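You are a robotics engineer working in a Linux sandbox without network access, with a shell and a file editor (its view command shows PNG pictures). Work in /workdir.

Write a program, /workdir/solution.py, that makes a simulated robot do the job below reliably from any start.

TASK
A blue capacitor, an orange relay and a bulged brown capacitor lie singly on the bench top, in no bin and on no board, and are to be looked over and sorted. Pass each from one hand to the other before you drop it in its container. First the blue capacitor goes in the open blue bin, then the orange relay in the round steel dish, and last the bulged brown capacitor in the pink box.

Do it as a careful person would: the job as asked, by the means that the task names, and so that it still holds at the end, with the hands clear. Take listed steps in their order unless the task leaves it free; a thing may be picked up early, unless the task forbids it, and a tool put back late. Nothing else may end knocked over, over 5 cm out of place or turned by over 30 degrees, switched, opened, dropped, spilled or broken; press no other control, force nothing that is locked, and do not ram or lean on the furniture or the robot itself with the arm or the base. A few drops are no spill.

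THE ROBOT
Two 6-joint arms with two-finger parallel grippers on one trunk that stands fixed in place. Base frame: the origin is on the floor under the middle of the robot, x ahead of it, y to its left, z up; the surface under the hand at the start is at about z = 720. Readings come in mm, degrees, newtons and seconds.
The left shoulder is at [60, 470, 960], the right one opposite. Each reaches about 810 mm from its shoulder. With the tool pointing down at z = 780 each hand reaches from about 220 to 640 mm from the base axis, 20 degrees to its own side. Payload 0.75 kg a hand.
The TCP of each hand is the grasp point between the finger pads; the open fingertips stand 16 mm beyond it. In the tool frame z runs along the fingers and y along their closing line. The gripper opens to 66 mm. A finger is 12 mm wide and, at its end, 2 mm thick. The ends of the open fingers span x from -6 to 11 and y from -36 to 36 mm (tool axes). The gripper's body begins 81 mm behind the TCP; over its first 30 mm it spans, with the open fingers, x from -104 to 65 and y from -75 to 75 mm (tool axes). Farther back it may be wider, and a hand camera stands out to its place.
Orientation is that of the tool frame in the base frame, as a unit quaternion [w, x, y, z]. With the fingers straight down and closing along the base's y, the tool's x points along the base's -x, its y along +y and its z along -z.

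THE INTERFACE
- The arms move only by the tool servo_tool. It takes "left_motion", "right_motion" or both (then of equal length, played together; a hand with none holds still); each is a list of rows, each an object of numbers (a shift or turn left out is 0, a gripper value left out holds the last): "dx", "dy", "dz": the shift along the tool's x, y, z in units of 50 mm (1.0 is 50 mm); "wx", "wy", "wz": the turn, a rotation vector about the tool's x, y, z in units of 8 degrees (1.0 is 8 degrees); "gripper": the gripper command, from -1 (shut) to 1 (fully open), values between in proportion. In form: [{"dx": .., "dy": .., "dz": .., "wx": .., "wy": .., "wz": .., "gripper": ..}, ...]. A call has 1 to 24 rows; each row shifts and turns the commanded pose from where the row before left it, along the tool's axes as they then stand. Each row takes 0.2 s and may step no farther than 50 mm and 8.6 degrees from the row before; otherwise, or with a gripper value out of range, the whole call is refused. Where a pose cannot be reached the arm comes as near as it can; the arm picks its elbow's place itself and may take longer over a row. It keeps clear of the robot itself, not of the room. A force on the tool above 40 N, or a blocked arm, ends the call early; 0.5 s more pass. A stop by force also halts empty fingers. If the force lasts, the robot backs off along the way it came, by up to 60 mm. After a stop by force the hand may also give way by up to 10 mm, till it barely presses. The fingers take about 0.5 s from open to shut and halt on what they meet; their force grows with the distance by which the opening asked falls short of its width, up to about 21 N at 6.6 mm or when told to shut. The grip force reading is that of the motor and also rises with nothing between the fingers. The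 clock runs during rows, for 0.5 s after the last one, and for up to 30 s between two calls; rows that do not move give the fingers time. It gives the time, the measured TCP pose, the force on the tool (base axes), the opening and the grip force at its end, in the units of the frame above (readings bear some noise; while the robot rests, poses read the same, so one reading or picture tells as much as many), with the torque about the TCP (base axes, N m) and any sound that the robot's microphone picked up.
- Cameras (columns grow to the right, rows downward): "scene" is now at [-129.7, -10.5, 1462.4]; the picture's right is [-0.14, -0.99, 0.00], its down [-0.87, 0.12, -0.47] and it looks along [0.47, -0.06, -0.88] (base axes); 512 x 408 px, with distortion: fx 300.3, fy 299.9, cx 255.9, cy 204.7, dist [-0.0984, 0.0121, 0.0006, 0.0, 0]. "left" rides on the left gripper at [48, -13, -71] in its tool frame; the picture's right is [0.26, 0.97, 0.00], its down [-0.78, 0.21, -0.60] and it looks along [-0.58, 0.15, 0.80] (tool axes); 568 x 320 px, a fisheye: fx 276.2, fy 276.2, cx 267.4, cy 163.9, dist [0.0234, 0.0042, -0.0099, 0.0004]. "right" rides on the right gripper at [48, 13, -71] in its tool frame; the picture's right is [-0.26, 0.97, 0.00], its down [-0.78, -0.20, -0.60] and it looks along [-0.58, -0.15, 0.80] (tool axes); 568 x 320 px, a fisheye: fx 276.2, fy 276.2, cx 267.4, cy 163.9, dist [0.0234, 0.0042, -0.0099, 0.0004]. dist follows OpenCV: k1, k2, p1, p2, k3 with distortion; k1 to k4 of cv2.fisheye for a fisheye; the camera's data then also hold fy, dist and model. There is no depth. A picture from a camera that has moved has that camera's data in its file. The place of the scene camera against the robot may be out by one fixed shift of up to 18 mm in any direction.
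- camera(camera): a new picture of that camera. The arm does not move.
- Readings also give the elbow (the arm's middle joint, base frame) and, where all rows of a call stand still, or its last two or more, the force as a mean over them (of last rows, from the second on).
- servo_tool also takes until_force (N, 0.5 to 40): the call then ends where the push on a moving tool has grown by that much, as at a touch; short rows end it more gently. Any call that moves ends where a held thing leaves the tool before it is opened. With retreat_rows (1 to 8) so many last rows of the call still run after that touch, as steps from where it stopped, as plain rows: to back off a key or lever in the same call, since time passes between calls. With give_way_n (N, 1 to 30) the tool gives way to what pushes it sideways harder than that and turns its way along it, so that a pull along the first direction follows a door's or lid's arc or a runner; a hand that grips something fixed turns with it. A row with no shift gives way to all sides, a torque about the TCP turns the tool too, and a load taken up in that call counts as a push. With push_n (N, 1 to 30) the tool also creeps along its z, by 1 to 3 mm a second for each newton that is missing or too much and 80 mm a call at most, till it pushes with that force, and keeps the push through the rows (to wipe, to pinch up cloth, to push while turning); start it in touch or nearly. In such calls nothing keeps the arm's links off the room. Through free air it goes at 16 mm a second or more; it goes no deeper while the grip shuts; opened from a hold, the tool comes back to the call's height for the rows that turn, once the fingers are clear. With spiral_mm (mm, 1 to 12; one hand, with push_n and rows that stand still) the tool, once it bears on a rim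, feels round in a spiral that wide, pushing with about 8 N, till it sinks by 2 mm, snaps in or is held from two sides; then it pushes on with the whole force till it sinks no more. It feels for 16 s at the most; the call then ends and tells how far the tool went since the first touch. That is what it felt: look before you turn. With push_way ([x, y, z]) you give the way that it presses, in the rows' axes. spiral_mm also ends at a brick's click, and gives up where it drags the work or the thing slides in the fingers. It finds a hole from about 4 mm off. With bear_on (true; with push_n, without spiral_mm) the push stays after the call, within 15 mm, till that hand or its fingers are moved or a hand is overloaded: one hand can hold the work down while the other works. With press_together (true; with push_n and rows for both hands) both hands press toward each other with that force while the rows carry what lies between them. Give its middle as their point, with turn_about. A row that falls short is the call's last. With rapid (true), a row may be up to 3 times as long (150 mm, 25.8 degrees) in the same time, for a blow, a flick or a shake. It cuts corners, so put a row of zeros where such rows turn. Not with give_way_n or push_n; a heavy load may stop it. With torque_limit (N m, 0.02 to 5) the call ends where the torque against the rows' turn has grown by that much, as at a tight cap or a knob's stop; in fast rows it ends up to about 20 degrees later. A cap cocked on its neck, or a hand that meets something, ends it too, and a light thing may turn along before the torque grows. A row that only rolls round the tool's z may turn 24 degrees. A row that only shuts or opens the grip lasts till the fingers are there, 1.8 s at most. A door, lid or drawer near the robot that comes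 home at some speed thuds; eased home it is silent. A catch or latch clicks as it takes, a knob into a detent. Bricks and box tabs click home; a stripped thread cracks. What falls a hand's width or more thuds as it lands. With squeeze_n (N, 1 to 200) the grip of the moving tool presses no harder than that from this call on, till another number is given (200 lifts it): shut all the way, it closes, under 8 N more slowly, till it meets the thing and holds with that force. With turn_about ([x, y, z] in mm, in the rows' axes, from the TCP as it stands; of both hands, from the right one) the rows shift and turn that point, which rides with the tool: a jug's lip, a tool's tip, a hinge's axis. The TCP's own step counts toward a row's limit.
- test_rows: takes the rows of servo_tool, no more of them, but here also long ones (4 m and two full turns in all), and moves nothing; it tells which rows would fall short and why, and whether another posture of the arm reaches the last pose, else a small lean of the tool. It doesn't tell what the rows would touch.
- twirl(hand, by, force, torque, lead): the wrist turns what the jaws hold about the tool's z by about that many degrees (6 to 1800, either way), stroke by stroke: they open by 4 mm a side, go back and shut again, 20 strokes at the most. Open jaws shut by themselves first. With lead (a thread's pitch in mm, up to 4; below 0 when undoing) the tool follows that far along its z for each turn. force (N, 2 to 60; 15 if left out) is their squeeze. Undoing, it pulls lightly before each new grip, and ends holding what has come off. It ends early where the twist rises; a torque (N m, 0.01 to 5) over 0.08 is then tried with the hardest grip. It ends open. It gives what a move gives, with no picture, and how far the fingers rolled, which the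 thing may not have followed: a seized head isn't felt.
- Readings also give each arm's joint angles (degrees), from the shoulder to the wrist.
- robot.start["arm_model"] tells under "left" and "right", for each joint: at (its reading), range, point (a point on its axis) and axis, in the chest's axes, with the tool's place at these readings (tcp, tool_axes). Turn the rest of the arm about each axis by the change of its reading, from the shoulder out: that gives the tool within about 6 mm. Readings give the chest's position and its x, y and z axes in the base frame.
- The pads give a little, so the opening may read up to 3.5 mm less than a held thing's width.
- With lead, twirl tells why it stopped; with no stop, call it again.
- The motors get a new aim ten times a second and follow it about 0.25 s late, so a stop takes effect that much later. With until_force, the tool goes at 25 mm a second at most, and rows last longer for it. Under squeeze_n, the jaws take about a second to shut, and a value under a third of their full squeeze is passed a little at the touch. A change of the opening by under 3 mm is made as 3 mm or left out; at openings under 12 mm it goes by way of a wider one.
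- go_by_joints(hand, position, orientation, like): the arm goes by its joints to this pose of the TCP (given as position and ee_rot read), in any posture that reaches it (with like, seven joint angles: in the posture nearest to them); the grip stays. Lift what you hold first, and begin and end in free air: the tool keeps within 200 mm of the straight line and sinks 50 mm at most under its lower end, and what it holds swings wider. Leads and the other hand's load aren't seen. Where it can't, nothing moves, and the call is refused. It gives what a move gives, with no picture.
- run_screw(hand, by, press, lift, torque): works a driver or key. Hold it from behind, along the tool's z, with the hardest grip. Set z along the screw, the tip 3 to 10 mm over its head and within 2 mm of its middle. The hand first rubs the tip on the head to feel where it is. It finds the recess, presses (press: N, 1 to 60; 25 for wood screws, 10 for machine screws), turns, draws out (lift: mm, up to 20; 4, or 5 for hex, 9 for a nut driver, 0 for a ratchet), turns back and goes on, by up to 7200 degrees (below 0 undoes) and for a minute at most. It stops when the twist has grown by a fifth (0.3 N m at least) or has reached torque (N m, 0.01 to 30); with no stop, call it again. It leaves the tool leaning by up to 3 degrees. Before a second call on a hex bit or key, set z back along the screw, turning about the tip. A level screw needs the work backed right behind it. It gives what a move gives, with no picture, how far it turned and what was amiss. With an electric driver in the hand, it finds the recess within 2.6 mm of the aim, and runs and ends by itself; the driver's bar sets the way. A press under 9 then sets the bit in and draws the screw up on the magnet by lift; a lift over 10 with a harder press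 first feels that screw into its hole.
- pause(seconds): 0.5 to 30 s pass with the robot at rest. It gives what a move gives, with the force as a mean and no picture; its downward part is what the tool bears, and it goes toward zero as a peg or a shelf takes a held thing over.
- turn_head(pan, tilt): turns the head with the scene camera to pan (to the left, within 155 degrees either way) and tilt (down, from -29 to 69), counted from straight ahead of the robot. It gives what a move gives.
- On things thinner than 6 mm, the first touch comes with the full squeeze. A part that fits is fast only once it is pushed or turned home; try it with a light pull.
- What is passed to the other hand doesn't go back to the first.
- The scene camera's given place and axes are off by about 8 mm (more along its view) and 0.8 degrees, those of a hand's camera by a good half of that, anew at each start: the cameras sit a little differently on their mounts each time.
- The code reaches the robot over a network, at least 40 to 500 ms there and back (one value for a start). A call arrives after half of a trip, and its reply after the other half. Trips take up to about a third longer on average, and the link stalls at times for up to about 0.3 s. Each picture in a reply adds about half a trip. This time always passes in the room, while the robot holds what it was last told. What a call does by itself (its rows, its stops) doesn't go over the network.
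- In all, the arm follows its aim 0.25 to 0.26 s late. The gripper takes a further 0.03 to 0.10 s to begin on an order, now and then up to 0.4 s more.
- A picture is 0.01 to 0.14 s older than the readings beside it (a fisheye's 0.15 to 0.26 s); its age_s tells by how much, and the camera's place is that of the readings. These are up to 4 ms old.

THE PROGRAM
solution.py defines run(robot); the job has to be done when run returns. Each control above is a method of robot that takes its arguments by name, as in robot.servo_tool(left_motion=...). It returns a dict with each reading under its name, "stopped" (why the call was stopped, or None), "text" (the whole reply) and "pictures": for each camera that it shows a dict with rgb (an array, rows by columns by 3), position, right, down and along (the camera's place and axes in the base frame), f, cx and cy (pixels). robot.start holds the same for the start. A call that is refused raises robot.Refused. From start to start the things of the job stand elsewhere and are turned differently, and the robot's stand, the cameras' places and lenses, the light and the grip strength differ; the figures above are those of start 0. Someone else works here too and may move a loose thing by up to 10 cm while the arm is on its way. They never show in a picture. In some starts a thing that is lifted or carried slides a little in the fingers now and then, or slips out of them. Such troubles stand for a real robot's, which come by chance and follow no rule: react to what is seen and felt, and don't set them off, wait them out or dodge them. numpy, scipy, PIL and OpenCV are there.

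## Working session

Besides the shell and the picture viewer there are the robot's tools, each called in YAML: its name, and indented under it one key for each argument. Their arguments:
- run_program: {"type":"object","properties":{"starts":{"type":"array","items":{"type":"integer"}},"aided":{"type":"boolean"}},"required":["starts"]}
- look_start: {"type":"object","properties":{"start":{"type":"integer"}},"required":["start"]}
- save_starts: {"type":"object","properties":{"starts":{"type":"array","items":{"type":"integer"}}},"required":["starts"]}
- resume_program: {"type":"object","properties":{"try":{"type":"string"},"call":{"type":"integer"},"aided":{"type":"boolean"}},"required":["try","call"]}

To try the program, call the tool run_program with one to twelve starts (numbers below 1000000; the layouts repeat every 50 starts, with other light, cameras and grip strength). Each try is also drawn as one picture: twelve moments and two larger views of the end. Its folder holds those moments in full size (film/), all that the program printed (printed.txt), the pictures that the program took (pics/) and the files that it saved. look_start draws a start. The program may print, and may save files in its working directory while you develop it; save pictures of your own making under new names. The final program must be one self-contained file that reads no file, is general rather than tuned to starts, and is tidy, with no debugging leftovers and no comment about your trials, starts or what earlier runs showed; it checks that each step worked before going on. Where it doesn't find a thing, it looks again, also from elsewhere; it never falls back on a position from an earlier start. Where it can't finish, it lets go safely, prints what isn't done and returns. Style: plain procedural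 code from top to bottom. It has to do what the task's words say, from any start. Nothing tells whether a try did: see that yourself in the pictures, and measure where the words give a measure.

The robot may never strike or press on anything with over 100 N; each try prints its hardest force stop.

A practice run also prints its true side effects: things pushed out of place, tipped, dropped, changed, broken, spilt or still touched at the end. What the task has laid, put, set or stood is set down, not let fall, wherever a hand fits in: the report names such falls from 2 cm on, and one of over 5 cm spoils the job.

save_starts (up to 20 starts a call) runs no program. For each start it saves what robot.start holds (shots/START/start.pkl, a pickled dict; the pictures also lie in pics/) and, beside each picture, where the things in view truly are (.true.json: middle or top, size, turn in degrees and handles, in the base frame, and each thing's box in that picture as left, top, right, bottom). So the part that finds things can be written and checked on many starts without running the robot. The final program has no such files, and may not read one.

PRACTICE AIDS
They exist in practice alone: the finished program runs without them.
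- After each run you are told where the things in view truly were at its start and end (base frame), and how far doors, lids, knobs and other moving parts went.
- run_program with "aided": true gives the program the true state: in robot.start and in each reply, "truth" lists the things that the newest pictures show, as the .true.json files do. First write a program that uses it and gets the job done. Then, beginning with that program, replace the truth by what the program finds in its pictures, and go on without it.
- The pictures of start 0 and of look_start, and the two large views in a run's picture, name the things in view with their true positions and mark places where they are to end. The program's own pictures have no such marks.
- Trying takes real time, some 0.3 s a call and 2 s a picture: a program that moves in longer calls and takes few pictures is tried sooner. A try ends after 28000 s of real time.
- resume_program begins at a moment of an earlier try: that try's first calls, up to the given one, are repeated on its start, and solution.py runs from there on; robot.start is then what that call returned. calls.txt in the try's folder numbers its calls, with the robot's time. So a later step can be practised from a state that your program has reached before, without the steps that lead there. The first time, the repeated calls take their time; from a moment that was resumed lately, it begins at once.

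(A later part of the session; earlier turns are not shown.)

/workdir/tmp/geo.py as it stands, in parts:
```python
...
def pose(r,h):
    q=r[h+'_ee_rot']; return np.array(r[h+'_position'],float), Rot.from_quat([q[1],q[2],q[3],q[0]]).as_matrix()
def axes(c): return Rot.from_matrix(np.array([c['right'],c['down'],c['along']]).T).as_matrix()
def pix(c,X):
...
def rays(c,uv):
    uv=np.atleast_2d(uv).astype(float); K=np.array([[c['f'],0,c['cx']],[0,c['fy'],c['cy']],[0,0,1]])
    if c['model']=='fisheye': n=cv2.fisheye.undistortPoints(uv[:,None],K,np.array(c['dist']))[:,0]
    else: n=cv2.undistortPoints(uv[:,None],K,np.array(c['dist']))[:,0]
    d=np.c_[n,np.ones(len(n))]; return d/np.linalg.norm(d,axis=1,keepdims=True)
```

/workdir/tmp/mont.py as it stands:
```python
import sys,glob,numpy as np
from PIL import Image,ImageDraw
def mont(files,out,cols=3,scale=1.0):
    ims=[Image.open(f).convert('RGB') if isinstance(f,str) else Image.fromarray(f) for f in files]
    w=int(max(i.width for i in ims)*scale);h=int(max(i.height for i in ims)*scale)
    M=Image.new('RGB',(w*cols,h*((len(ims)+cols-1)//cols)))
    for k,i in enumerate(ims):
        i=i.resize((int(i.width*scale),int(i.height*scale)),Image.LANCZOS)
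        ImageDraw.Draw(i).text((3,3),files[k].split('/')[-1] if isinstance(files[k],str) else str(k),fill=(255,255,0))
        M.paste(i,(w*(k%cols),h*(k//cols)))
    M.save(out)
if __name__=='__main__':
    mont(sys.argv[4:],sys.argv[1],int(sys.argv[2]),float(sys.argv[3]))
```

View /workdir/tmp/a.png

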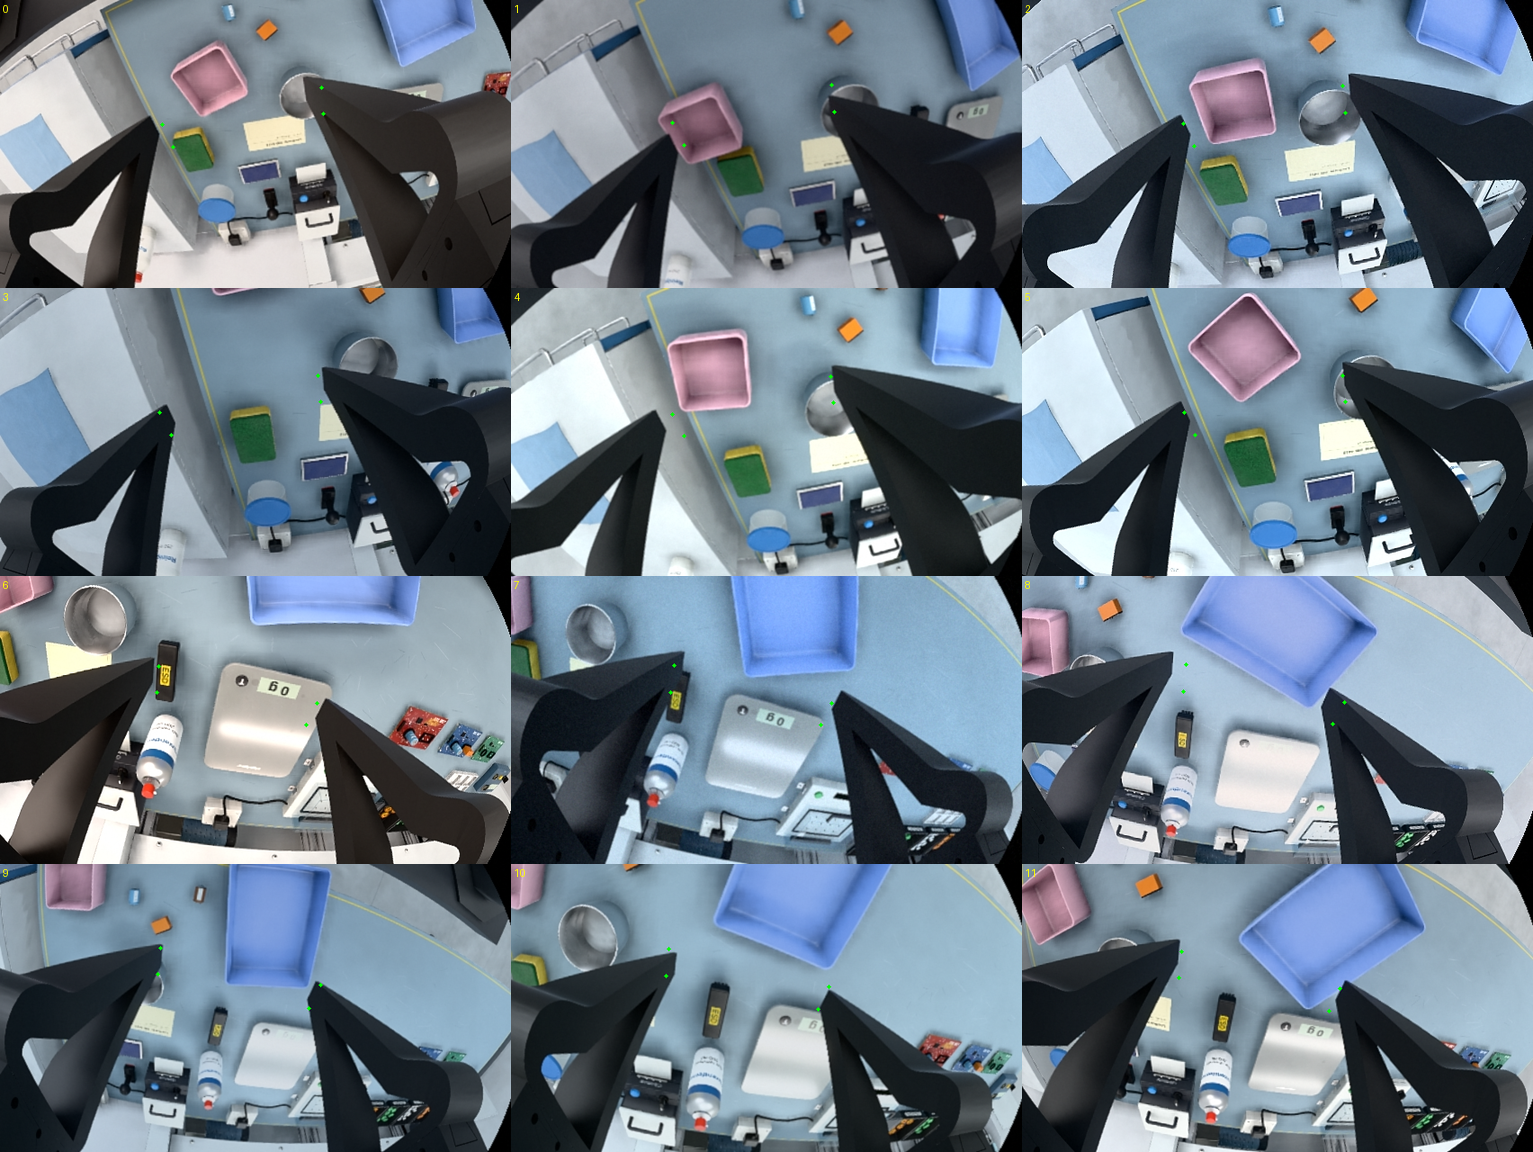

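```bash
cd /workdir; cat >> tmp/geo.py <<'E'
def fk(m,q):
    R=np.eye(3);t=np.zeros(3);ax=[];pt=[]
    for a,p,q0,qq in zip(m['axis'],m['point'],m['at'],q):
        a=np.array(a,float);p=np.array(p,float)
        if np.linalg.norm(a)<.5: ax.append(a);pt.append(p);continue
        a=a/np.linalg.norm(a)
        ax.append(R@a);pt.append(R@p+t)
        Rj=Rot.from_rotvec(a*np.radians(qq-q0)).as_matrix()
        t=t+R@(p-Rj@p);R=R@Rj
    P=R@m['tcp']+t
    J=np.array([np.r_[np.cross(a,P-p),a] for a,p in zip(ax,pt)]).T
    return P+[0,0,960],R@Rot.from_matrix(np.array(m['tool_axes']).T).as_matrix(),J[:,[0,1,3,4,5,6]]
def down(yaw):
    return Rot.from_euler('z',yaw,degrees=True).as_matrix()@np.diag([-1.,1,-1])
E
cat > tmp/t3.py <<'E'
import sys; sys.path.insert(0,'tmp')
from geo import *
L=pickle.load(open('runs/003_start0/log.pkl','rb'))
M=L[0][1]['arm_model']
cm=[([326,-110,900],0),([326,-110,850],0),([326,-110,800],0),([326,-110,770],0),([326,-110,800],90),([370,-56,800],30),([370,-56,770],30),([370,-56,800],120),([340,-250,950],0),([306,0,900],0),([306,0,800],0),([306,0,770],0),([306,0,800],-90)]
k=0
for n,r in L[1:]:
    if n=='cam': continue
    p,R=pose(r,n); P,RR,J=fk(M[n],r[n+'_joint angles'])
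    pc,Rc=np.array(cm[k][0]),down(cm[k][1]);k+=1
    e=np.r_[p-pc,Rot.from_matrix(R@Rc.T).as_rotvec()]
    print(n,'fkerr',P-p,np.degrees(Rot.from_matrix(RR@R.T).as_rotvec()),'q',np.array(r[n+'_joint angles'])[[0,1,3,4,5,6]],'qerr',np.degrees(np.linalg.solve(J,e)))
E
python3 tmp/t3.py
```

```text
right fkerr [ 0.2  -0.19  0.17] [-0.03  0.    0.03] q [53.4 21.7 90.6 -0.4 67.9 53.7] qerr [-0.1  -0.9   0.83 -0.42  0.22  0.29]
right fkerr [ 0.01 -0.38 -0.45] [0.   0.05 0.03] q [53.5 26.1 93.1 -0.5 60.2 53.9] qerr [ 0.02 -0.72 -0.43 -0.59  0.49  0.53]
right fkerr [-0.15  0.51  0.09] [0.1  0.02 0.07] q [53.6 31.4 95.1 -0.5 52.8 53.9] qerr [ 0.05 -0.67 -0.36 -0.64  0.37  0.55]
right fkerr [-0.21  0.76  0.24] [ 0.08 -0.02 -0.02] q [53.6 34.9 95.5 -0.5 48.8 53.9] qerr [ 0.01 -0.77 -0.39 -0.58  0.4   0.38]
right fkerr [0.17 0.05 0.13] [ 0.01 -0.1   0.  ] q [ 53.5  33.8  95.6  -0.8  52.4 -35.4] qerr [-0.08  1.78  0.07 -0.66 -0.02  0.99]
right fkerr [0.28 0.35 0.45] [ 0.   -0.11  0.03] q [53.3 43.1 73.9 -0.8 62.9 23.1] qerr [ 0.1  -0.52  0.58 -0.72 -0.14 -0.06]
right fkerr [-0.22 -0.03 -0.35] [-0.   -0.06 -0.02] q [53.3 46.2 73.8 -0.8 60.1 23.4] qerr [ 0.09 -0.46 -0.24 -0.76  0.79  0.2 ]
right fkerr [0.19 0.12 0.44] [ 0.01 -0.05 -0.  ] q [ 53.2  45.5  73.7  -0.6  62.7 -66.4] qerr [ 0.    1.98  0.21 -0.51 -0.28  0.41]
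right fkerr [-0.09  0.28  0.05] [-0.03 -0.05  0.  ] q [ 38.3   4.5 107.   -0.1  69.   37.6] qerr [ 0.08  1.39 -0.71 -0.07 -0.2  -0.58]
left fkerr [ 0.09  0.02 -0.15] [ 0.06 -0.07 -0.07] q [62.2 38.8 61.4 -0.1 79.7 62.1] qerr [-0.19 -0.4  -0.02 -0.05  0.26 -0.18]
left fkerr [-0.07 -0.33  0.46] [-0.07 -0.09  0.02] q [62.3 45.3 68.2 -0.1 65.6 62.2] qerr [-0.11 -0.82 -0.26 -0.09  0.26 -0.19]
left fkerr [-0.33  0.42 -0.7 ] [0.1  0.   0.02] q [62.3 48.3 69.  -0.1 62.  62.2] qerr [-0.09 -0.88 -0.06 -0.09  0.12 -0.16]
left fkerr [0.16 0.17 0.21] [-0.05  0.07 -0.07] q [ 62.3  48.2  68.3  -0.4  65.6 -27. ] qerr [-0.02  2.11 -0.26 -0.46  0.21  0.83]
```

```bash
cd /workdir; cat > tmp/head.py <<'E'
import numpy as np, pickle
from scipy.spatial.transform import Rotation as Rot
np.set_printoptions(precision=2,suppress=True,linewidth=170)
LOG=[];S={}
def pose(r,h):
    q=r[h+'_ee_rot']; return np.array(r[h+'_position'],float), Rot.from_quat([q[1],q[2],q[3],q[0]]).as_matrix()
def down(yaw):
    return Rot.from_euler('z',yaw,degrees=True).as_matrix()@np.diag([-1.,1,-1])
def fk(m,q):
    R=np.eye(3);t=np.zeros(3);ax=[];pt=[]
    for a,p,q0,qq in zip(m['axis'],m['point'],m['at'],q):
        a=np.array(a,float);p=np.array(p,float)
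        if np.linalg.norm(a)<.5: ax.append(a);pt.append(p);continue
        a=a/np.linalg.norm(a)
        ax.append(R@a);pt.append(R@p+t)
        Rj=Rot.from_rotvec(a*np.radians(qq-q0)).as_matrix()
        t=t+R@(p-Rj@p);R=R@Rj
    P=R@m['tcp']+t
    J=np.array([np.r_[np.cross(a,P-p),a] for a,p in zip(ax,pt)]).T
    return P+[0,0,960],R@Rot.from_matrix(np.array(m['tool_axes']).T).as_matrix(),J[:,[0,1,3,4,5,6]]
def rows(p0,R0,p1,R1,g=None,step=30,n=None):
    rv=Rot.from_matrix(R0.T@R1).as_rotvec()
    n=n or max(1,int(np.ceil(max(np.linalg.norm(p1-p0)/step,np.degrees(np.linalg.norm(rv))/8))))
    out=[];R=R0
    for i in range(n):
        d=R.T@(p1-p0)/n/50; w=np.degrees(rv)/n/8
        row=dict(dx=d[0],dy=d[1],dz=d[2],wx=w[0],wy=w[1],wz=w[2])
        if g is not None: row['gripper']=g
        out.append({k:float(v) for k,v in row.items()}); R=R@Rot.from_rotvec(rv/n).as_matrix()
    return out
def init(robot):
    S['robot']=robot; S['M']=robot.start['arm_model']; S['r']=robot.start
    S['cmd']={h:pose(robot.start,h) for h in('left','right')}; LOG.append(('start',robot.start,None))
def rep(h,r,tag='',quiet=False):
    p,R=S['cmd'][h]; pm,Rm=pose(r,h); e=np.r_[pm-p,Rot.from_matrix(Rm@R.T).as_rotvec()]
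    J=fk(S['M'][h],r[h+'_joint angles'])[2]; S['r']=r
    if not quiet: print(tag,h[0],r['t'],'p',pm,'e',np.round(e[:3],1),'qe',np.degrees(np.linalg.solve(J,e)),'F',r[h+'_wrist_force'],r[h+'_opening'],r[h+'_grip_force'],r['stopped'] or '')
    LOG.append((h,r,dict(S['cmd']))); return r
def go(h,p,R,g=None,n=None,hold=0,tag='',quiet=False,**k):
    p=np.array(p,float)
    r=S['robot'].servo_tool(**{h+'_motion':rows(*S['cmd'][h],p,R,g,n=n)+[{}]*hold},**k); S['cmd'][h]=(p,R)
    return rep(h,r,tag,quiet)
def gj(h,p,R,like=None,tag='gj'):
    q=Rot.from_matrix(R).as_quat(); k={} if like is None else dict(like=[float(x) for x in like])
    r=S['robot'].go_by_joints(hand=h,position=[float(x) for x in p],orientation=[float(q[3]),float(q[0]),float(q[1]),float(q[2])],**k); S['cmd'][h]=(np.array(p,float),R)
    return rep(h,r,tag)
def grip(h,w,quiet=False,**k):
    r=S['robot'].servo_tool(**{h+'_motion':[{'gripper':float(w/33-1)}]},**k); return rep(h,r,'grip',quiet)
def cam(c):
    r=S['robot'].camera(camera=c); LOG.append(('cam',r,S['r'])); return r
def truth(r,n):
    for t in r.get('truth',[]):
        if t['name']==n: return t
def save(): pickle.dump(LOG,open('log.pkl','wb'))
E
cat tmp/head.py > solution.py; cat >> solution.py <<'E'
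def run(robot):
    init(robot)
    gj('left',[330,330,900],down(0))
    gj('right',[330,-110,850],down(0))
    for i in range(3): rep('right',robot.pause(seconds=1.0),'pause')
    for h in('left','right'):
        for w in(66,50,33,16,0):
            grip(h,w); cam(h)
        grip(h,66)
    h='right'
    for ax in (2,0,1):
        for s in (-1,1):
            for i in range(8 if ax==2 else 5):
                p,R=S['cmd'][h]; d=np.zeros(3); d[ax]=4*s
                go(h,p+d,R,tag=f'{ax}{s:+d}')
    save()
E
```

```text
(no output)
```

run_program:
  starts: [3]
  aided: true

```text
start 3: the program ran to its end; ended at 56 s after 63 calls; force stops 0; side effects: none; picture: runs/004_start3/film.png
truly, at the start (base frame, mm): blue capacitor middle [326.0, -110.0, 729.0], turned -90.0 degrees; blue parts bin middle [341.0, 186.0, 745.0], turned -110.0 degrees; orange relay middle [370.0, -56.0, 727.0], turned -60.0 degrees; steel dish middle [471.0, -65.0, 745.0], turned -6.0 degrees; bulged brown capacitor middle [306.0, 0.0, 729.0], turned -90.0 degrees; pink antistatic box middle [424.0, -191.0, 745.0], turned 178.0 degrees; parts scale tare button middle [554.0, 185.0, 739.0], slid to -0.0 (shut 0.0, open 2.0); board brush middle [560.0, 80.0, 736.0], turned 0.0 degrees; flux remover spray button middle [670.0, 85.0, 862.0], slid to -0.0 (shut 0.0, open 3.0); job card middle [590.0, -80.0, 720.0], turned -93.0 degrees; sponge middle [580.0, -260.0, 736.0]; flux remover can middle [670.0, 85.0, 785.0], turned -90.0 degrees; parts scale middle [640.0, 240.0, 729.0], turned -90.0 degrees
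truly, at the end (base frame, mm): blue capacitor middle [326.0, -110.0, 729.0], turned -90.0 degrees; blue parts bin middle [341.0, 186.0, 745.0], turned -110.0 degrees; orange relay middle [370.0, -56.0, 727.0], turned -60.0 degrees; steel dish middle [471.0, -65.0, 745.0], turned -6.0 degrees; bulged brown capacitor middle [306.0, 0.0, 729.0], turned -90.0 degrees; pink antistatic box middle [424.0, -191.0, 745.0], turned 178.0 degrees; job card middle [590.0, -80.0, 720.0], turned -93.0 degrees; parts scale tare button middle [554.0, 185.0, 739.0], slid to -0.0 (shut 0.0, open 2.0); sponge middle [580.0, -260.0, 736.0]; board brush middle [560.0, 80.0, 736.0], turned 0.0 degrees; parts scale middle [640.0, 240.0, 729.0], turned -90.0 degrees; red control board middle [575.0, 560.0, 727.0], turned -90.0 degrees; blue ink pad middle [690.0, -135.0, 726.0], turned -90.0 degrees; flux remover spray button middle [670.0, 85.0, 862.0], slid to -0.0 (shut 0.0, open 3.0); flux remover can middle [670.0, 85.0, 785.0], turned -90.0 degrees; green start button middle [697.0, 390.0, 752.0], slid to -0.0 (shut 0.0, open 3.0)
truly, parts that move: parts scale tare button slides from 0 (shut) to 2 (open) mm: -0 at the start, -0 to -0 on the way, -0 at the end; flux remover spray button slides from 0 (shut) to 3 (open) mm: -0 at the start, -0 to -0 on the way, -0 at the end; green start button slides from 0 (shut) to 3 (open) mm: -0 at the start, -0 to -0 on the way, -0 at the end
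2.58 -0.02  0.06  0.05 -0.2 ] F [8.8, 9.9, -7.4] 66.0 0.0 
0-1 r 40.3 p [ 319.9 -115.8  832.2] e [ -2.1  -5.8 -17.8] qe [-0.25  2.37 -0.08  0.06  0.32 -0.4 ] F [12.0, 14.4, -5.5] 66.0 0.1 
0-1 r 41.2 p [ 316.  -115.5  831.9] e [ -2.   -5.5 -18.1] qe [-0.2   2.42 -0.07 -0.01  0.2  -0.31] F [11.0, 14.8, -4.1] 66.0 0.1 
0-1 r 42.1 p [ 312.2 -115.4  830.8] e [ -1.8  -5.4 -19.2] qe [-0.22  2.57 -0.08  0.01  0.05 -0.34] F [11.2, 15.3, -4.0] 66.0 0.1 
0-1 r 43.0 p [ 306.8 -115.7  830.8] e [ -3.2  -5.7 -19.2] qe [-0.1   2.43  0.21  0.04 -0.09 -0.23] F [10.6, 14.6, -5.2] 66.0 0.1 
0+1 r 43.9 p [ 306.9 -115.7  831.2] e [ -7.1  -5.7 -18.8] qe [ 0.31  2.03  0.82  0.07 -0.31  0.28] F [-0.6, 0.9, -6.7] 66.0 0.1 
0+1 r 44.8 p [ 312.  -116.9  832.6] e [ -6.   -6.9 -17.4] qe [ 0.09  1.67  1.11  0.06 -0.49 -0.06] F [-3.3, -4.4, -6.8] 66.0 0.0 
0+1 r 45.7 p [ 317.3 -115.6  836.4] e [ -4.7  -5.6 -13.6] qe [ 0.04  1.29  0.87  0.06 -0.28 -0.1 ] F [-5.7, -7.2, -4.0] 66.0 0.0 
0+1 r 46.6 p [ 320.9 -113.6  839.9] e [ -5.1  -3.6 -10.1] qe [ 0.23  0.89  0.74  0.08 -0.16  0.07] F [-7.5, -9.3, -2.1] 66.0 0.0 
0+1 r 47.5 p [ 325.8 -114.1  842.1] e [-4.2 -4.1 -7.9] qe [ 0.12  0.5   0.92  0.01 -0.27  0.11] F [-9.9, -10.2, -1.7] 66.0 0.1 
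1-1 r 48.4 p [ 327.6 -115.4  842.1] e [-2.4 -1.4 -7.9] qe [ 0.14  1.02  0.01 -0.    0.12  0.03] F [4.0, 7.0, 2.3] 66.0 0.2 
1-1 r 49.2 p [ 326.7 -120.   838.4] e [ -3.3  -2.  -11.6] qe [ 0.12  1.55 -0.07  0.17  0.22 -0.09] F [6.8, 10.7, 0.1] 66.0 0.0 
1-1 r 50.1 p [ 326.  -125.4  834.4] e [ -4.   -3.4 -15.6] qe [ 0.16  2.09 -0.06 -0.03  0.26  0.17] F [9.1, 14.1, -3.2] 66.0 0.1 
1-1 r 51.0 p [ 325.5 -130.   831.8] e [ -4.5  -4.  -18.2] qe [0.11 2.39 0.05 0.08 0.08 0.07] F [10.4, 15.0, -5.0] 66.0 0.0 
1-1 r 51.9 p [ 325.9 -134.3  831.9] e [ -4.1  -4.3 -18.1] qe [0.05 2.4  0.04 0.06 0.08 0.02] F [10.5, 15.2, -5.4] 66.0 0.0 
1+1 r 52.8 p [ 324.7 -133.   832.4] e [ -5.3  -7.  -17.6] qe [-0.05  1.9   0.81  0.06 -0.18 -0.08] F [-2.8, -3.7, -7.1] 66.0 0.1 
1+1 r 53.7 p [ 325.6 -129.1  835.4] e [ -4.4  -7.1 -14.6] qe [-0.16  1.39  0.96  0.11 -0.24 -0.22] F [-3.9, -6.2, -5.1] 66.0 0.0 
1+1 r 54.6 p [ 326.6 -123.7  839.3] e [ -3.4  -5.7 -10.7] qe [-0.11  0.86  0.94  0.03 -0.34 -0.24] F [-7.3, -9.3, -2.6] 66.0 0.2 
1+1 r 55.5 p [ 328.6 -119.6  843.1] e [-1.4 -5.6 -6.9] qe [-0.31  0.34  0.97  0.03 -0.41 -0.45] F [-9.2, -12.9, -0.8] 66.0 0.0 
1+1 r 56.4 p [ 328.6 -114.9  845.1] e [-1.4 -4.9 -4.9] qe [-0.24  0.12  0.88  0.02 -0.27 -0.37] F [-9.9, -13.8, 0.3] 66.0 0.1
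```

```bash
cd /workdir; head -20 $(ls -d runs/* | tail -1)/printed.txt | cut -c1-190
```

```text
gj l 1.6 p [328.2 329.5 891.3] e [-1.8 -0.5 -8.7] qe [ 0.28  1.87 -0.27 -0.07  0.25  0.32] F [11.8, -6.9, -2.7] 66.0 0.1 
gj r 2.9 p [ 330.6 -111.4  849.5] e [ 0.6 -1.4 -0.5] qe [-0.16  0.16 -0.16 -0.03  0.42 -0.03] F [2.4, 2.8, 6.0] 66.0 0.1 
pause r 4.6 p [ 329.9 -111.3  848.4] e [-0.1 -1.3 -1.6] qe [-0.08  0.21 -0.01 -0.03  0.21 -0.07] F [0.8, 1.0, 5.8] 66.0 0.0 
pause r 6.2 p [ 329.6 -111.5  847.9] e [-0.4 -1.5 -2.1] qe [-0.07  0.29 -0.04 -0.    0.32 -0.07] F [1.0, 1.0, 4.9] 66.0 0.0 
pause r 7.9 p [ 329.4 -111.8  847.5] e [-0.6 -1.8 -2.5] qe [-0.08  0.27  0.08 -0.    0.22 -0.08] F [0.5, 0.4, 4.6] 66.0 0.1 
grip l 8.8 p [327.4 330.7 890.9] e [-2.6  0.7 -9.1] qe [ 0.12  1.77 -0.04 -0.01  0.22  0.24] F [8.2, -6.1, -3.9] 66.0 0.0 
grip l 10.1 p [327.7 331.1 891. ] e [-2.3  1.1 -9. ] qe [ 0.06  1.71  0.01 -0.08  0.13  0.11] F [8.3, -6.2, -3.6] 49.9 0.1 
grip l 11.5 p [327.7 331.3 891. ] e [-2.3  1.3 -9. ] qe [ 0.03  1.69  0.03 -0.09  0.13  0.08] F [8.5, -5.8, -2.9] 33.1 0.1 
grip l 12.8 p [327.6 331.4 891.1] e [-2.4  1.4 -8.9] qe [ 0.02  1.66  0.05 -0.09  0.14  0.07] F [7.3, -4.1, -4.3] 16.1 0.0 
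grip l 14.2 p [327.6 331.4 891.2] e [-2.4  1.4 -8.8] qe [-0.04  1.62  0.07  0.03  0.1  -0.06] F [7.1, -3.9, -3.7] 0.0 26.5 
grip l 15.9 p [327.6 331.4 891.3] e [-2.4  1.4 -8.7] qe [-0.04  1.61  0.07  0.03  0.12 -0.06] F [7.7, -4.7, -4.1] 65.8 0.1 
grip r 16.8 p [ 328.8 -112.3  845.8] e [-1.2 -2.3 -4.2] qe [-0.03  0.46  0.14 -0.05  0.23 -0.01] F [-0.9, -2.0, 3.2] 66.0 0.1 
grip r 18.5 p [ 328.8 -112.4  845.6] e [-1.2 -2.4 -4.4] qe [-0.04  0.47  0.17 -0.05  0.19 -0.01] F [-2.9, -4.2, 3.3] 49.9 0.0 
grip r 20.0 p [ 328.8 -112.4  845.4] e [-1.2 -2.4 -4.6] qe [-0.04  0.49  0.18 -0.06  0.16 -0.13] F [-2.5, -3.2, 2.8] 33.1 0.0 
grip r 21.3 p [ 328.5 -112.3  845.5] e [-1.5 -2.3 -4.5] qe [-0.    0.46  0.2  -0.06  0.16 -0.09] F [-4.1, -4.8, 1.4] 16.1 0.0 
grip r 22.7 p [ 328.5 -112.4  845.4] e [-1.5 -2.4 -4.6] qe [-0.01  0.46  0.23 -0.06  0.13 -0.1 ] F [-0.2, -2.3, 2.1] 0.0 25.7 
grip r 24.3 p [ 328.5 -112.3  845.3] e [-1.5 -2.3 -4.7] qe [-0.    0.48  0.22 -0.05  0.13 -0.09] F [-6.9, -9.8, 1.2] 66.0 0.1 
2-1 r 25.1 p [ 328.9 -111.8  844.2] e [-1.1 -1.8 -1.8] qe [-0.01  0.3  -0.12 -0.05  0.64  0.02] F [-0.7, -2.7, 4.9] 66.0 0.1 
2-1 r 26.0 p [ 329.9 -110.5  840. ] e [-0.1 -0.5 -2. ] qe [-0.02  0.36 -0.18 -0.03  0.23 -0.  ] F [1.6, 2.3, 5.7] 66.0 0.1 
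2-1 r 26.9 p [ 329.9 -110.4  836. ] e [-0.1 -0.4 -2. ] qe [ 0.02  0.42 -0.3  -0.11  0.38  0.08] F [1.9, 3.3, 5.7] 66.0 0.2 
```

```bash
cd /workdir; sed -n 21,35p runs/004_start3/printed.txt | cut -c1-150; python3 tmp/mont.py tmp/a.png 3 1 $(ls runs/004_start3/pics/*_left.png | grep -v 000_) $(ls runs/004_start3/pics/*_right.png | grep -v 000_ | sed -n '1p;3p;4p;5p')
```

```text
2-1 r 27.8 p [ 329.2 -110.9  832.3] e [-0.8 -0.9 -1.7] qe [ 0.05  0.26 -0.08 -0.11  0.32  0.11] F [2.5, 2.4, 6.7] 66.0 0.0 
2-1 r 28.7 p [ 329.5 -111.   829.3] e [-0.5 -1.  -0.7] qe [ 0.02  0.18 -0.16 -0.11  0.48  0.07] F [1.7, 3.3, 6.5] 66.0 0.0 
2-1 r 29.6 p [ 329.5 -111.2  824.5] e [-0.5 -1.2 -1.5] qe [-0.    0.24 -0.08 -0.11  0.35  0.06] F [2.4, 3.8, 7.1] 66.0 0.0 
2-1 r 30.5 p [ 329.7 -111.1  820.5] e [-0.3 -1.1 -1.5] qe [-0.01  0.27 -0.14 -0.11  0.37  0.05] F [1.7, 1.4, 5.1] 66.0 0.1 
2-1 r 31.4 p [ 329.8 -110.8  815.2] e [-0.2 -0.8 -2.8] qe [ 0.03  0.51 -0.28 -0.19  0.36  0.14] F [0.9, 0.3, 5.7] 66.0 0.0 
2+1 r 32.4 p [ 329.4 -111.2  814.9] e [-0.6 -1.2 -7.1] qe [ 0.03  0.98 -0.13 -0.16 -0.09  0.12] F [0.3, -0.8, 1.1] 66.0 0.1 
2+1 r 33.2 p [ 327.9 -112.9  814.9] e [ -2.1  -2.9 -11.1] qe [ 0.08  1.43 -0.01 -0.24 -0.    0.22] F [5.2, 5.4, -1.3] 66.0 0.1 
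2+1 r 34.1 p [ 326.7 -114.   814.7] e [ -3.3  -4.  -15.3] qe [ 0.02  1.89  0.14  0.03 -0.16  0.  ] F [0.8, 3.5, -4.0] 66.0 0.0 
2+1 r 35.0 p [ 325.8 -115.3  815.1] e [ -4.2  -5.3 -18.9] qe [ 0.02  2.27  0.31  0.   -0.29  0.02] F [5.7, 6.2, -7.4] 66.0 0.0 
2+1 r 35.9 p [ 324.9 -116.4  817. ] e [ -5.1  -6.4 -21. ] qe [ 0.01  2.44  0.5   0.06 -0.34 -0.02] F [5.4, 7.6, -8.4] 66.0 0.0 
2+1 r 36.8 p [ 324.3 -117.3  818.9] e [ -5.7  -7.3 -23.1] qe [-0.02  2.68  0.6   0.1  -0.34 -0.08] F [0.7, 2.0, -9.0] 66.0 0.0 
2+1 r 37.6 p [ 324.4 -117.6  823.5] e [ -5.6  -7.6 -22.5] qe [-0.02  2.59  0.61  0.02 -0.18 -0.03] F [-1.5, -0.9, -9.3] 66.0 0.1 
2+1 r 38.5 p [ 324.6 -117.3  827.1] e [ -5.4  -7.3 -22.9] qe [-0.02  2.67  0.56  0.02 -0.2  -0.03] F [-1.1, -1.8, -9.1] 66.0 0.2 
0-1 r 39.4 p [ 323.4 -115.4  830.2] e [ -2.6  -5.4 -19.8] qe [-0.17  2.58 -0.02  0.06  0.05 -0.2 ] F [8.8, 9.9, -7.4] 66.0 0.0 
0-1 r 40.3 p [ 319.9 -115.8  832.2] e [ -2.1  -5.8 -17.8] qe [-0.25  2.37 -0.08  0.06  0.32 -0.4 ] F [12.0, 14.4, -5.5] 66.0 0.1 
```

View /workdir/tmp/a.png

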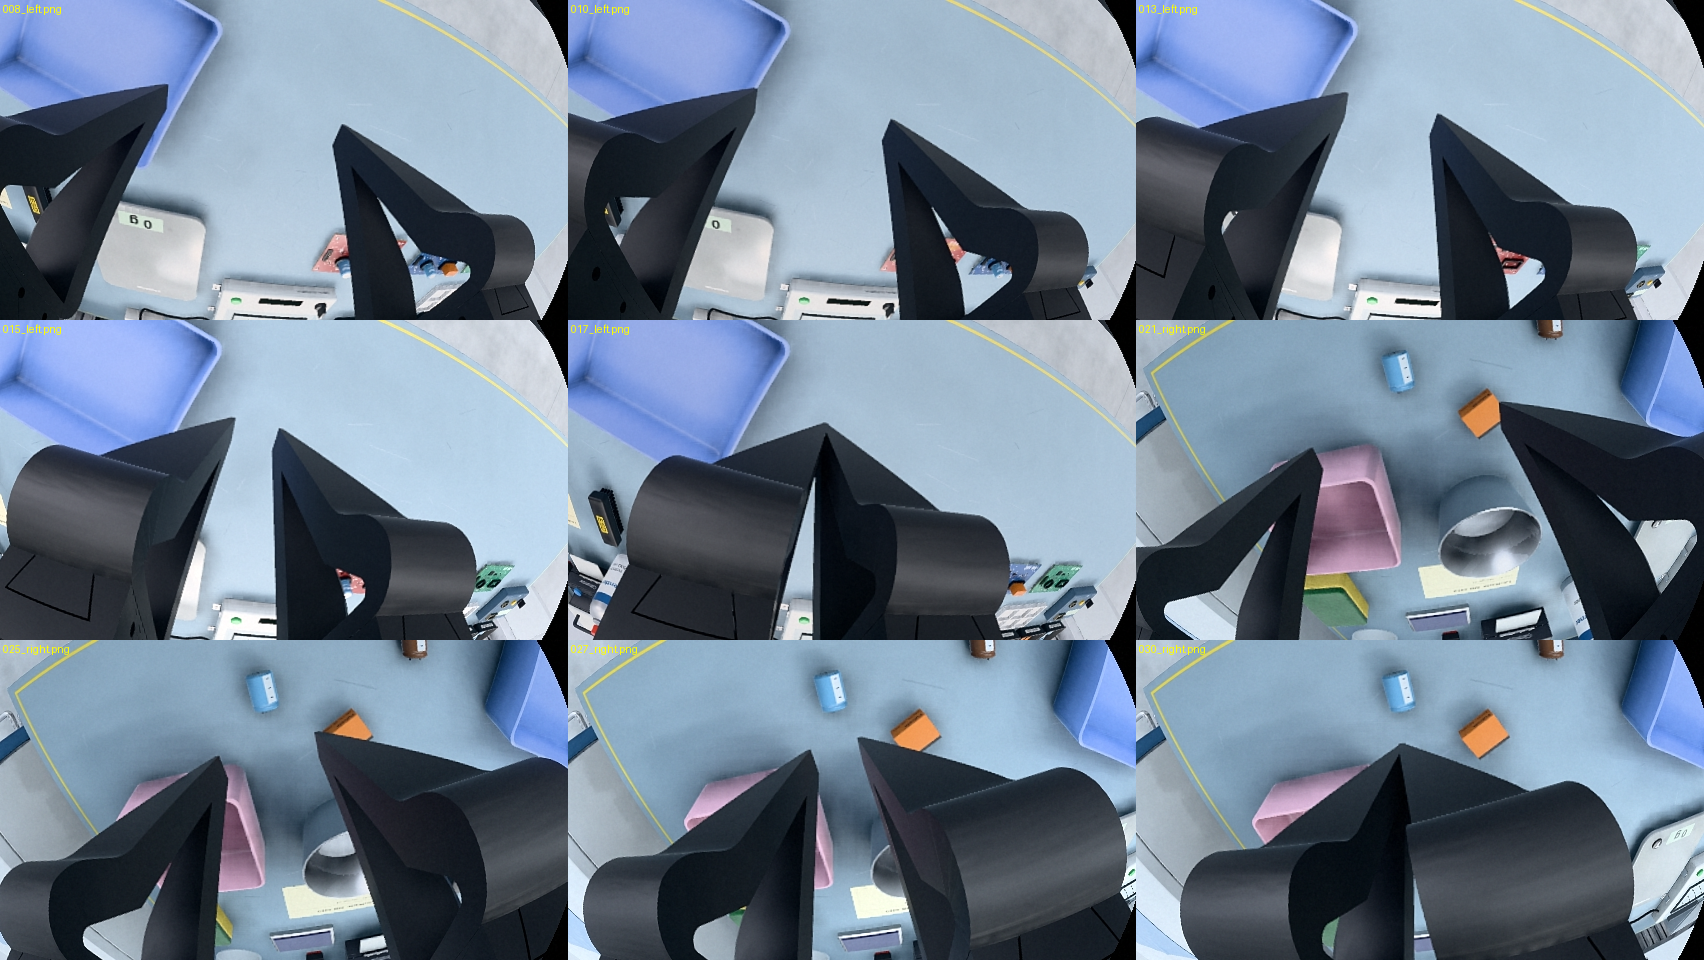

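```bash
cd /workdir; cat > tmp/fing.py <<'E'
import sys; sys.path.insert(0,'tmp')
from geo import *
from mont import mont
from scipy.optimize import least_squares
from scipy.ndimage import map_coordinates as mc
L=pickle.load(open('runs/004_start3/log.pkl','rb'))
sets=[]
def mount(s,h):
    c=s['pictures'][h];p,R=pose(s,h); return R.T@(c['position']-p),R.T@axes(c)
for h in('left','right'):
    sets.append(dict(h=h,m=mount(L[0][1],h),v=[(e[1]['pictures'][h],e[2][h+'_opening']) for e in L if e[0]=='cam' and h in e[1]['pictures']][:4]))
for i in range(30):
    s=pickle.load(open(f'shots/{i}/start.pkl','rb'))
    for h in('left','right'): sets.append(dict(h=h,m=mount(s,h),v=[(s['pictures'][h],s[h+'_opening'])]))
for h in('left','right'):
    print(h,np.mean([s['m'][0] for s in sets[2:] if s['h']==h],0),Rot.from_matrix([s['m'][1] for s in sets[2:] if s['h']==h]).mean().as_matrix().round(4).tolist(), np.degrees((Rot.from_matrix([s['m'][1] for s in sets[2:] if s['h']==h])*Rot.from_matrix(sets[0 if h=='left' else 1]['m'][1]).inv()).as_rotvec()).std(0))
def P3(X,side,w): return np.c_[X[:,0],side*(X[:,1]+w/2),X[:,2]]
def pr(s,c,X,d): return pix(c,(X-s['m'][0]-d[:3])@(Rot.from_rotvec(np.radians(d[3:])).as_matrix()@s['m'][1]))
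# rough start by hand-picked points
s=sets[0]
obs=[(0,-1,0,(167,85)),(0,-1,1,(167,108)),(0,1,0,(342,125)),(0,1,1,(333,146)),(3,-1,0,(235,98)),(3,1,0,(279,108)),(3,1,1,(272,128))]
lin=[(0,-1,0,(60,118)),(0,-1,1,(85,290)),(0,1,0,(420,192)),(0,1,1,(353,315)),(3,-1,0,(120,134)),(3,-1,1,(168,318)),(3,1,0,(370,186)),(3,1,1,(277,318))]
def res(x):
    T=np.array([[x[0],x[1],x[2]],[x[3],x[4],x[5]],[x[6],x[7],-14],[x[8],x[9],-34]]);d=np.r_[x[10:13],0,0,0];r=[]
    for k,sd,j,uv in obs: r+=list(pr(s,s['v'][k][0],P3(T[[j]],sd,s['v'][k][1]),d)[0]-uv)
    for k,sd,j,uv in lin:
        X=P3(T[[j,j+2]],sd,s['v'][k][1])-s['m'][0]-d[:3]; n=np.cross(*X);n/=np.linalg.norm(n)
        r.append(276*n@s['m'][1]@rays(s['v'][k][0],uv)[0])
    return np.r_[r,(x[0]+x[3])*5,(x[2]+x[5]-32)*5,d[:3]*.05]
o=least_squares(res,[6,0,16,-6,0,16,10,10,-8,0,0,0,0]);print(o.x,o.fun)
pickle.dump((sets,o.x),open('tmp/sets.pkl','wb'))
E
python3 tmp/fing.py
```

```text
left [ 47.87 -12.89 -70.41] [[0.2563, -0.7762, -0.5761], [0.9666, 0.2055, 0.1531], [-0.0005, -0.5961, 0.8029]] [0.06 0.06 0.06]
right [ 47.91  12.8  -70.8 ] [[-0.2561, -0.7762, -0.5761], [0.9667, -0.205, -0.1534], [0.0009, -0.5962, 0.8028]] [0.06 0.06 0.06]
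[  4.06   0.29  17.11  -4.06  -0.7   14.89  -2.39  34.9  -24.44   5.14  -4.05   6.83  -3.85] [ 1.47 -0.37  0.37 -0.49  0.42 -0.02  0.47 -1.35  0.32  0.36  1.22  0.83 -0.18  1.9  -0.46 -0.99 -0.25 -0.06  0.01 -0.57 -0.2  -1.55  0.    0.   -0.2   0.34 -0.19]
```

```bash
cd /workdir; cat > tmp/fing2.py <<'E'
import sys; sys.path.insert(0,'tmp')
from geo import *
from mont import mont
from scipy.optimize import least_squares
from scipy.sparse import lil_matrix
from scipy.ndimage import map_coordinates as mc
sets,x=pickle.load(open('tmp/sets.pkl','rb'))
NOM={'left':(np.array([47.9,-12.85,-70.6]),Rot.from_matrix([[0.2562,-0.7762,-0.5761],[0.9666,0.2052,0.1532],[0,-0.5961,0.8029]]).as_matrix()),
     'right':(np.array([47.9,12.85,-70.6]),Rot.from_matrix([[-0.2562,-0.7762,-0.5761],[0.9666,-0.2052,-0.1532],[0,-0.5961,0.8029]]).as_matrix())}
T1,T2,U,Lw=np.array([x[0:3],x[3:6],[x[6],x[7],-14],[x[8],x[9],-34]])
SEG=np.array([[T1+(U-T1)*.75,T1+(U-T1)*.05],[T1+(T2-T1)*.25,T1+(T2-T1)*.8],[T2+(Lw-T2)*.05,T2+(Lw-T2)*.8]]); SEG0=SEG.copy()
NS=(14,5,14)
def P3(X,side,w): return np.c_[X[:,0],side*(X[:,1]+w/2),X[:,2]]
def pr(h,c,X,d): return pix(c,(X-NOM[h][0]-d[:3])@(Rot.from_rotvec(np.radians(d[3:])).as_matrix()@NOM[h][1]))
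def samples(SEG,w):
    A=[];B=[]
    for sd in(-1,1):
        for sg,n in zip(SEG,NS):
            X=np.linspace(sg[0],sg[1],n);dd=(sg[1]-sg[0])*.01
            A.append(P3(X,sd,w));B.append(P3(X-sd*dd,sd,w))
    return np.vstack(A),np.vstack(B)
def norm(h,c,SEG,w,d):
    A,B=samples(SEG,w);a=pr(h,c,A,d);t=pr(h,c,B,d)-a;t/=np.linalg.norm(t,axis=1,keepdims=True)
    return a,np.c_[t[:,1],-t[:,0]]
def gray(c): return cv2.GaussianBlur(c['rgb'].astype(np.float32).max(2),(0,0),.7)
def at(G,P): return mc(G,[P[...,1],P[...,0]],order=1,mode='nearest')
D=[]
for s in sets:
    s['G']=[gray(c) for c,w in s['v']]
    c,w=s['v'][0];h=s['h'];A,B=samples(SEG,w);_,n=norm(h,c,SEG,w,np.zeros(6))
    g=np.stack(np.meshgrid(*[np.arange(-12,12.1,1)]*3),-1).reshape(-1,3)
    a=pix(c,((A[None]-NOM[h][0]-g[:,None])@NOM[h][1]).reshape(-1,3)).reshape(len(g),-1,2)
    G=np.log(s['G'][0]+25);sc=np.clip(at(G,a+3*n)-at(G,a-3*n),-1,.8).mean(1)
    D.append(np.r_[g[sc.argmax()],0,0,0]); s['sc']=sc.max()
D=np.array(D);print(D[:,:3].mean(0),D[:,:3].std(0),min(s['sc'] for s in sets))
for it,R in enumerate((6,4,3,2.5,2.5)):
    obs=[]
    for i,s in enumerate(sets):
        for (c,w),G in zip(s['v'],s['G']):
            a,n=norm(s['h'],c,SEG,w,D[i]);o=np.arange(-R,R+.01,.25)
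            P=a[:,None]+o[None,:,None]*n[:,None];gr=at(G,P+n[:,None]*.75)-at(G,P-n[:,None]*.75)
            k=gr.argmax(1);ok=(gr.max(1)>15)&(k>0)&(k<len(o)-1)&(a[:,1]<315)
            obs.append((i,c,w,a+o[k][:,None]*n,n,ok))
    def res(x):
        S=x[:18].reshape(3,2,3);d=x[18:].reshape(-1,6);r=[]
        for i,c,w,e,n,ok in obs:
            r.append((((pr(sets[i]['h'],c,samples(S,w)[0],d[i])-e)*n).sum(1))[ok])
        return np.r_[np.concatenate(r),(d*[.1,.1,.1,.5,.5,.5]).ravel(),(S-SEG0).ravel()*.05]
    x0=np.r_[SEG.ravel(),D.ravel()];m=len(res(x0));sp=lil_matrix((m,len(x0)));k=0
    for i,c,w,e,n,ok in obs: sp[k:k+ok.sum(),:18]=1;sp[k:k+ok.sum(),18+6*i:24+6*i]=1;k+=ok.sum()
    for j in range(D.size): sp[k+j,18+j]=1
    for j in range(18): sp[k+D.size+j,j]=1
    o=least_squares(res,x0,jac_sparsity=sp,loss='soft_l1',f_scale=.5,max_nfev=25,x_scale='jac');SEG=o.x[:18].reshape(3,2,3);D=o.x[18:].reshape(-1,6)
    print(it,k,np.median(abs(o.fun[:k])),o.fun[:k].std(),D.mean(0),D.std(0))
print(SEG.reshape(3,6));print(D[:2],D[8:10])
pickle.dump((SEG,D),open('tmp/seg.pkl','wb'))
ims=[]
for i in (0,3,7,12,20,33):
    c,w=sets[i]['v'][-1];im=c['rgb'].copy()
    for u in pr(sets[i]['h'],c,samples(SEG,w)[0],D[i]): im[int(round(min(u[1],319))),int(round(u[0]))]=(255,0,0)
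    ims.append(im[40:240,90:450])
mont(ims,'tmp/a.png',3,1.4)
E
time python3 tmp/fing2.py
```

```text
[-5.48  0.74  0.05] [3.91 2.87 4.92] 0.37168354
0 3855 0.25053094083587535 1.048828103656677 [-4.36  0.72  0.53 -0.07 -0.13  0.08] [4.13 3.03 4.96 0.64 0.63 1.19]
1 2763 0.2006776991995276 0.8378529909334509 [-1.09  0.84  0.04 -0.08 -0.05  0.19] [4.12 3.58 5.38 0.86 1.09 1.91]
2 2369 0.15817115373452317 0.5250459693612501 [-0.22  0.98  0.21 -0.08 -0.16  0.28] [3.82 3.17 5.71 1.42 1.37 2.  ]
3 2183 0.12460631227039443 0.405828195242235 [ 0.04  0.9   0.44 -0.07 -0.08  0.21] [3.82 3.32 5.4  0.85 1.41 1.99]
4 1565 0.10699369386669311 0.44325986171516496 [ 0.18  1.05  0.32  0.15 -0.18  0.25] [4.1  3.13 5.62 1.2  1.56 1.95]
[[  18.24   65.42  -82.37    9.92 -109.75  142.8 ]
 [  -8.64   -1.45    8.02   -3.12   -1.05    7.87]
 [ -12.67    3.55  -25.58  -12.82    3.48  -26.08]]
[[ 0.51  4.73 -8.09 -1.3   1.05  0.22]
 [-0.66 -3.98  1.13 -1.58 -1.78  0.29]] [[ 2.01  6.41 -5.93  1.55 -0.2  -0.75]
 [-2.51 -2.95 -1.06 -0.5  -0.03  0.05]]Traceback (most recent call last):
  File "/workdir/tmp/fing2.py", line 60, in <module>
    for u in pr(sets[i]['h'],c,samples(SEG,w)[0],D[i]): im[int(round(min(u[1],319))),int(round(u[0]))]=(255,0,0)
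                                                        ~~^^^^^^^^^^^^^^^^^^^^^^^^^^^^^^^^^^^^^^^^^^^^
IndexError: index 569 is out of bounds for axis 1 with size 568

real	0m52.516s
user	0m52.423s
sys	0m0.260s
```

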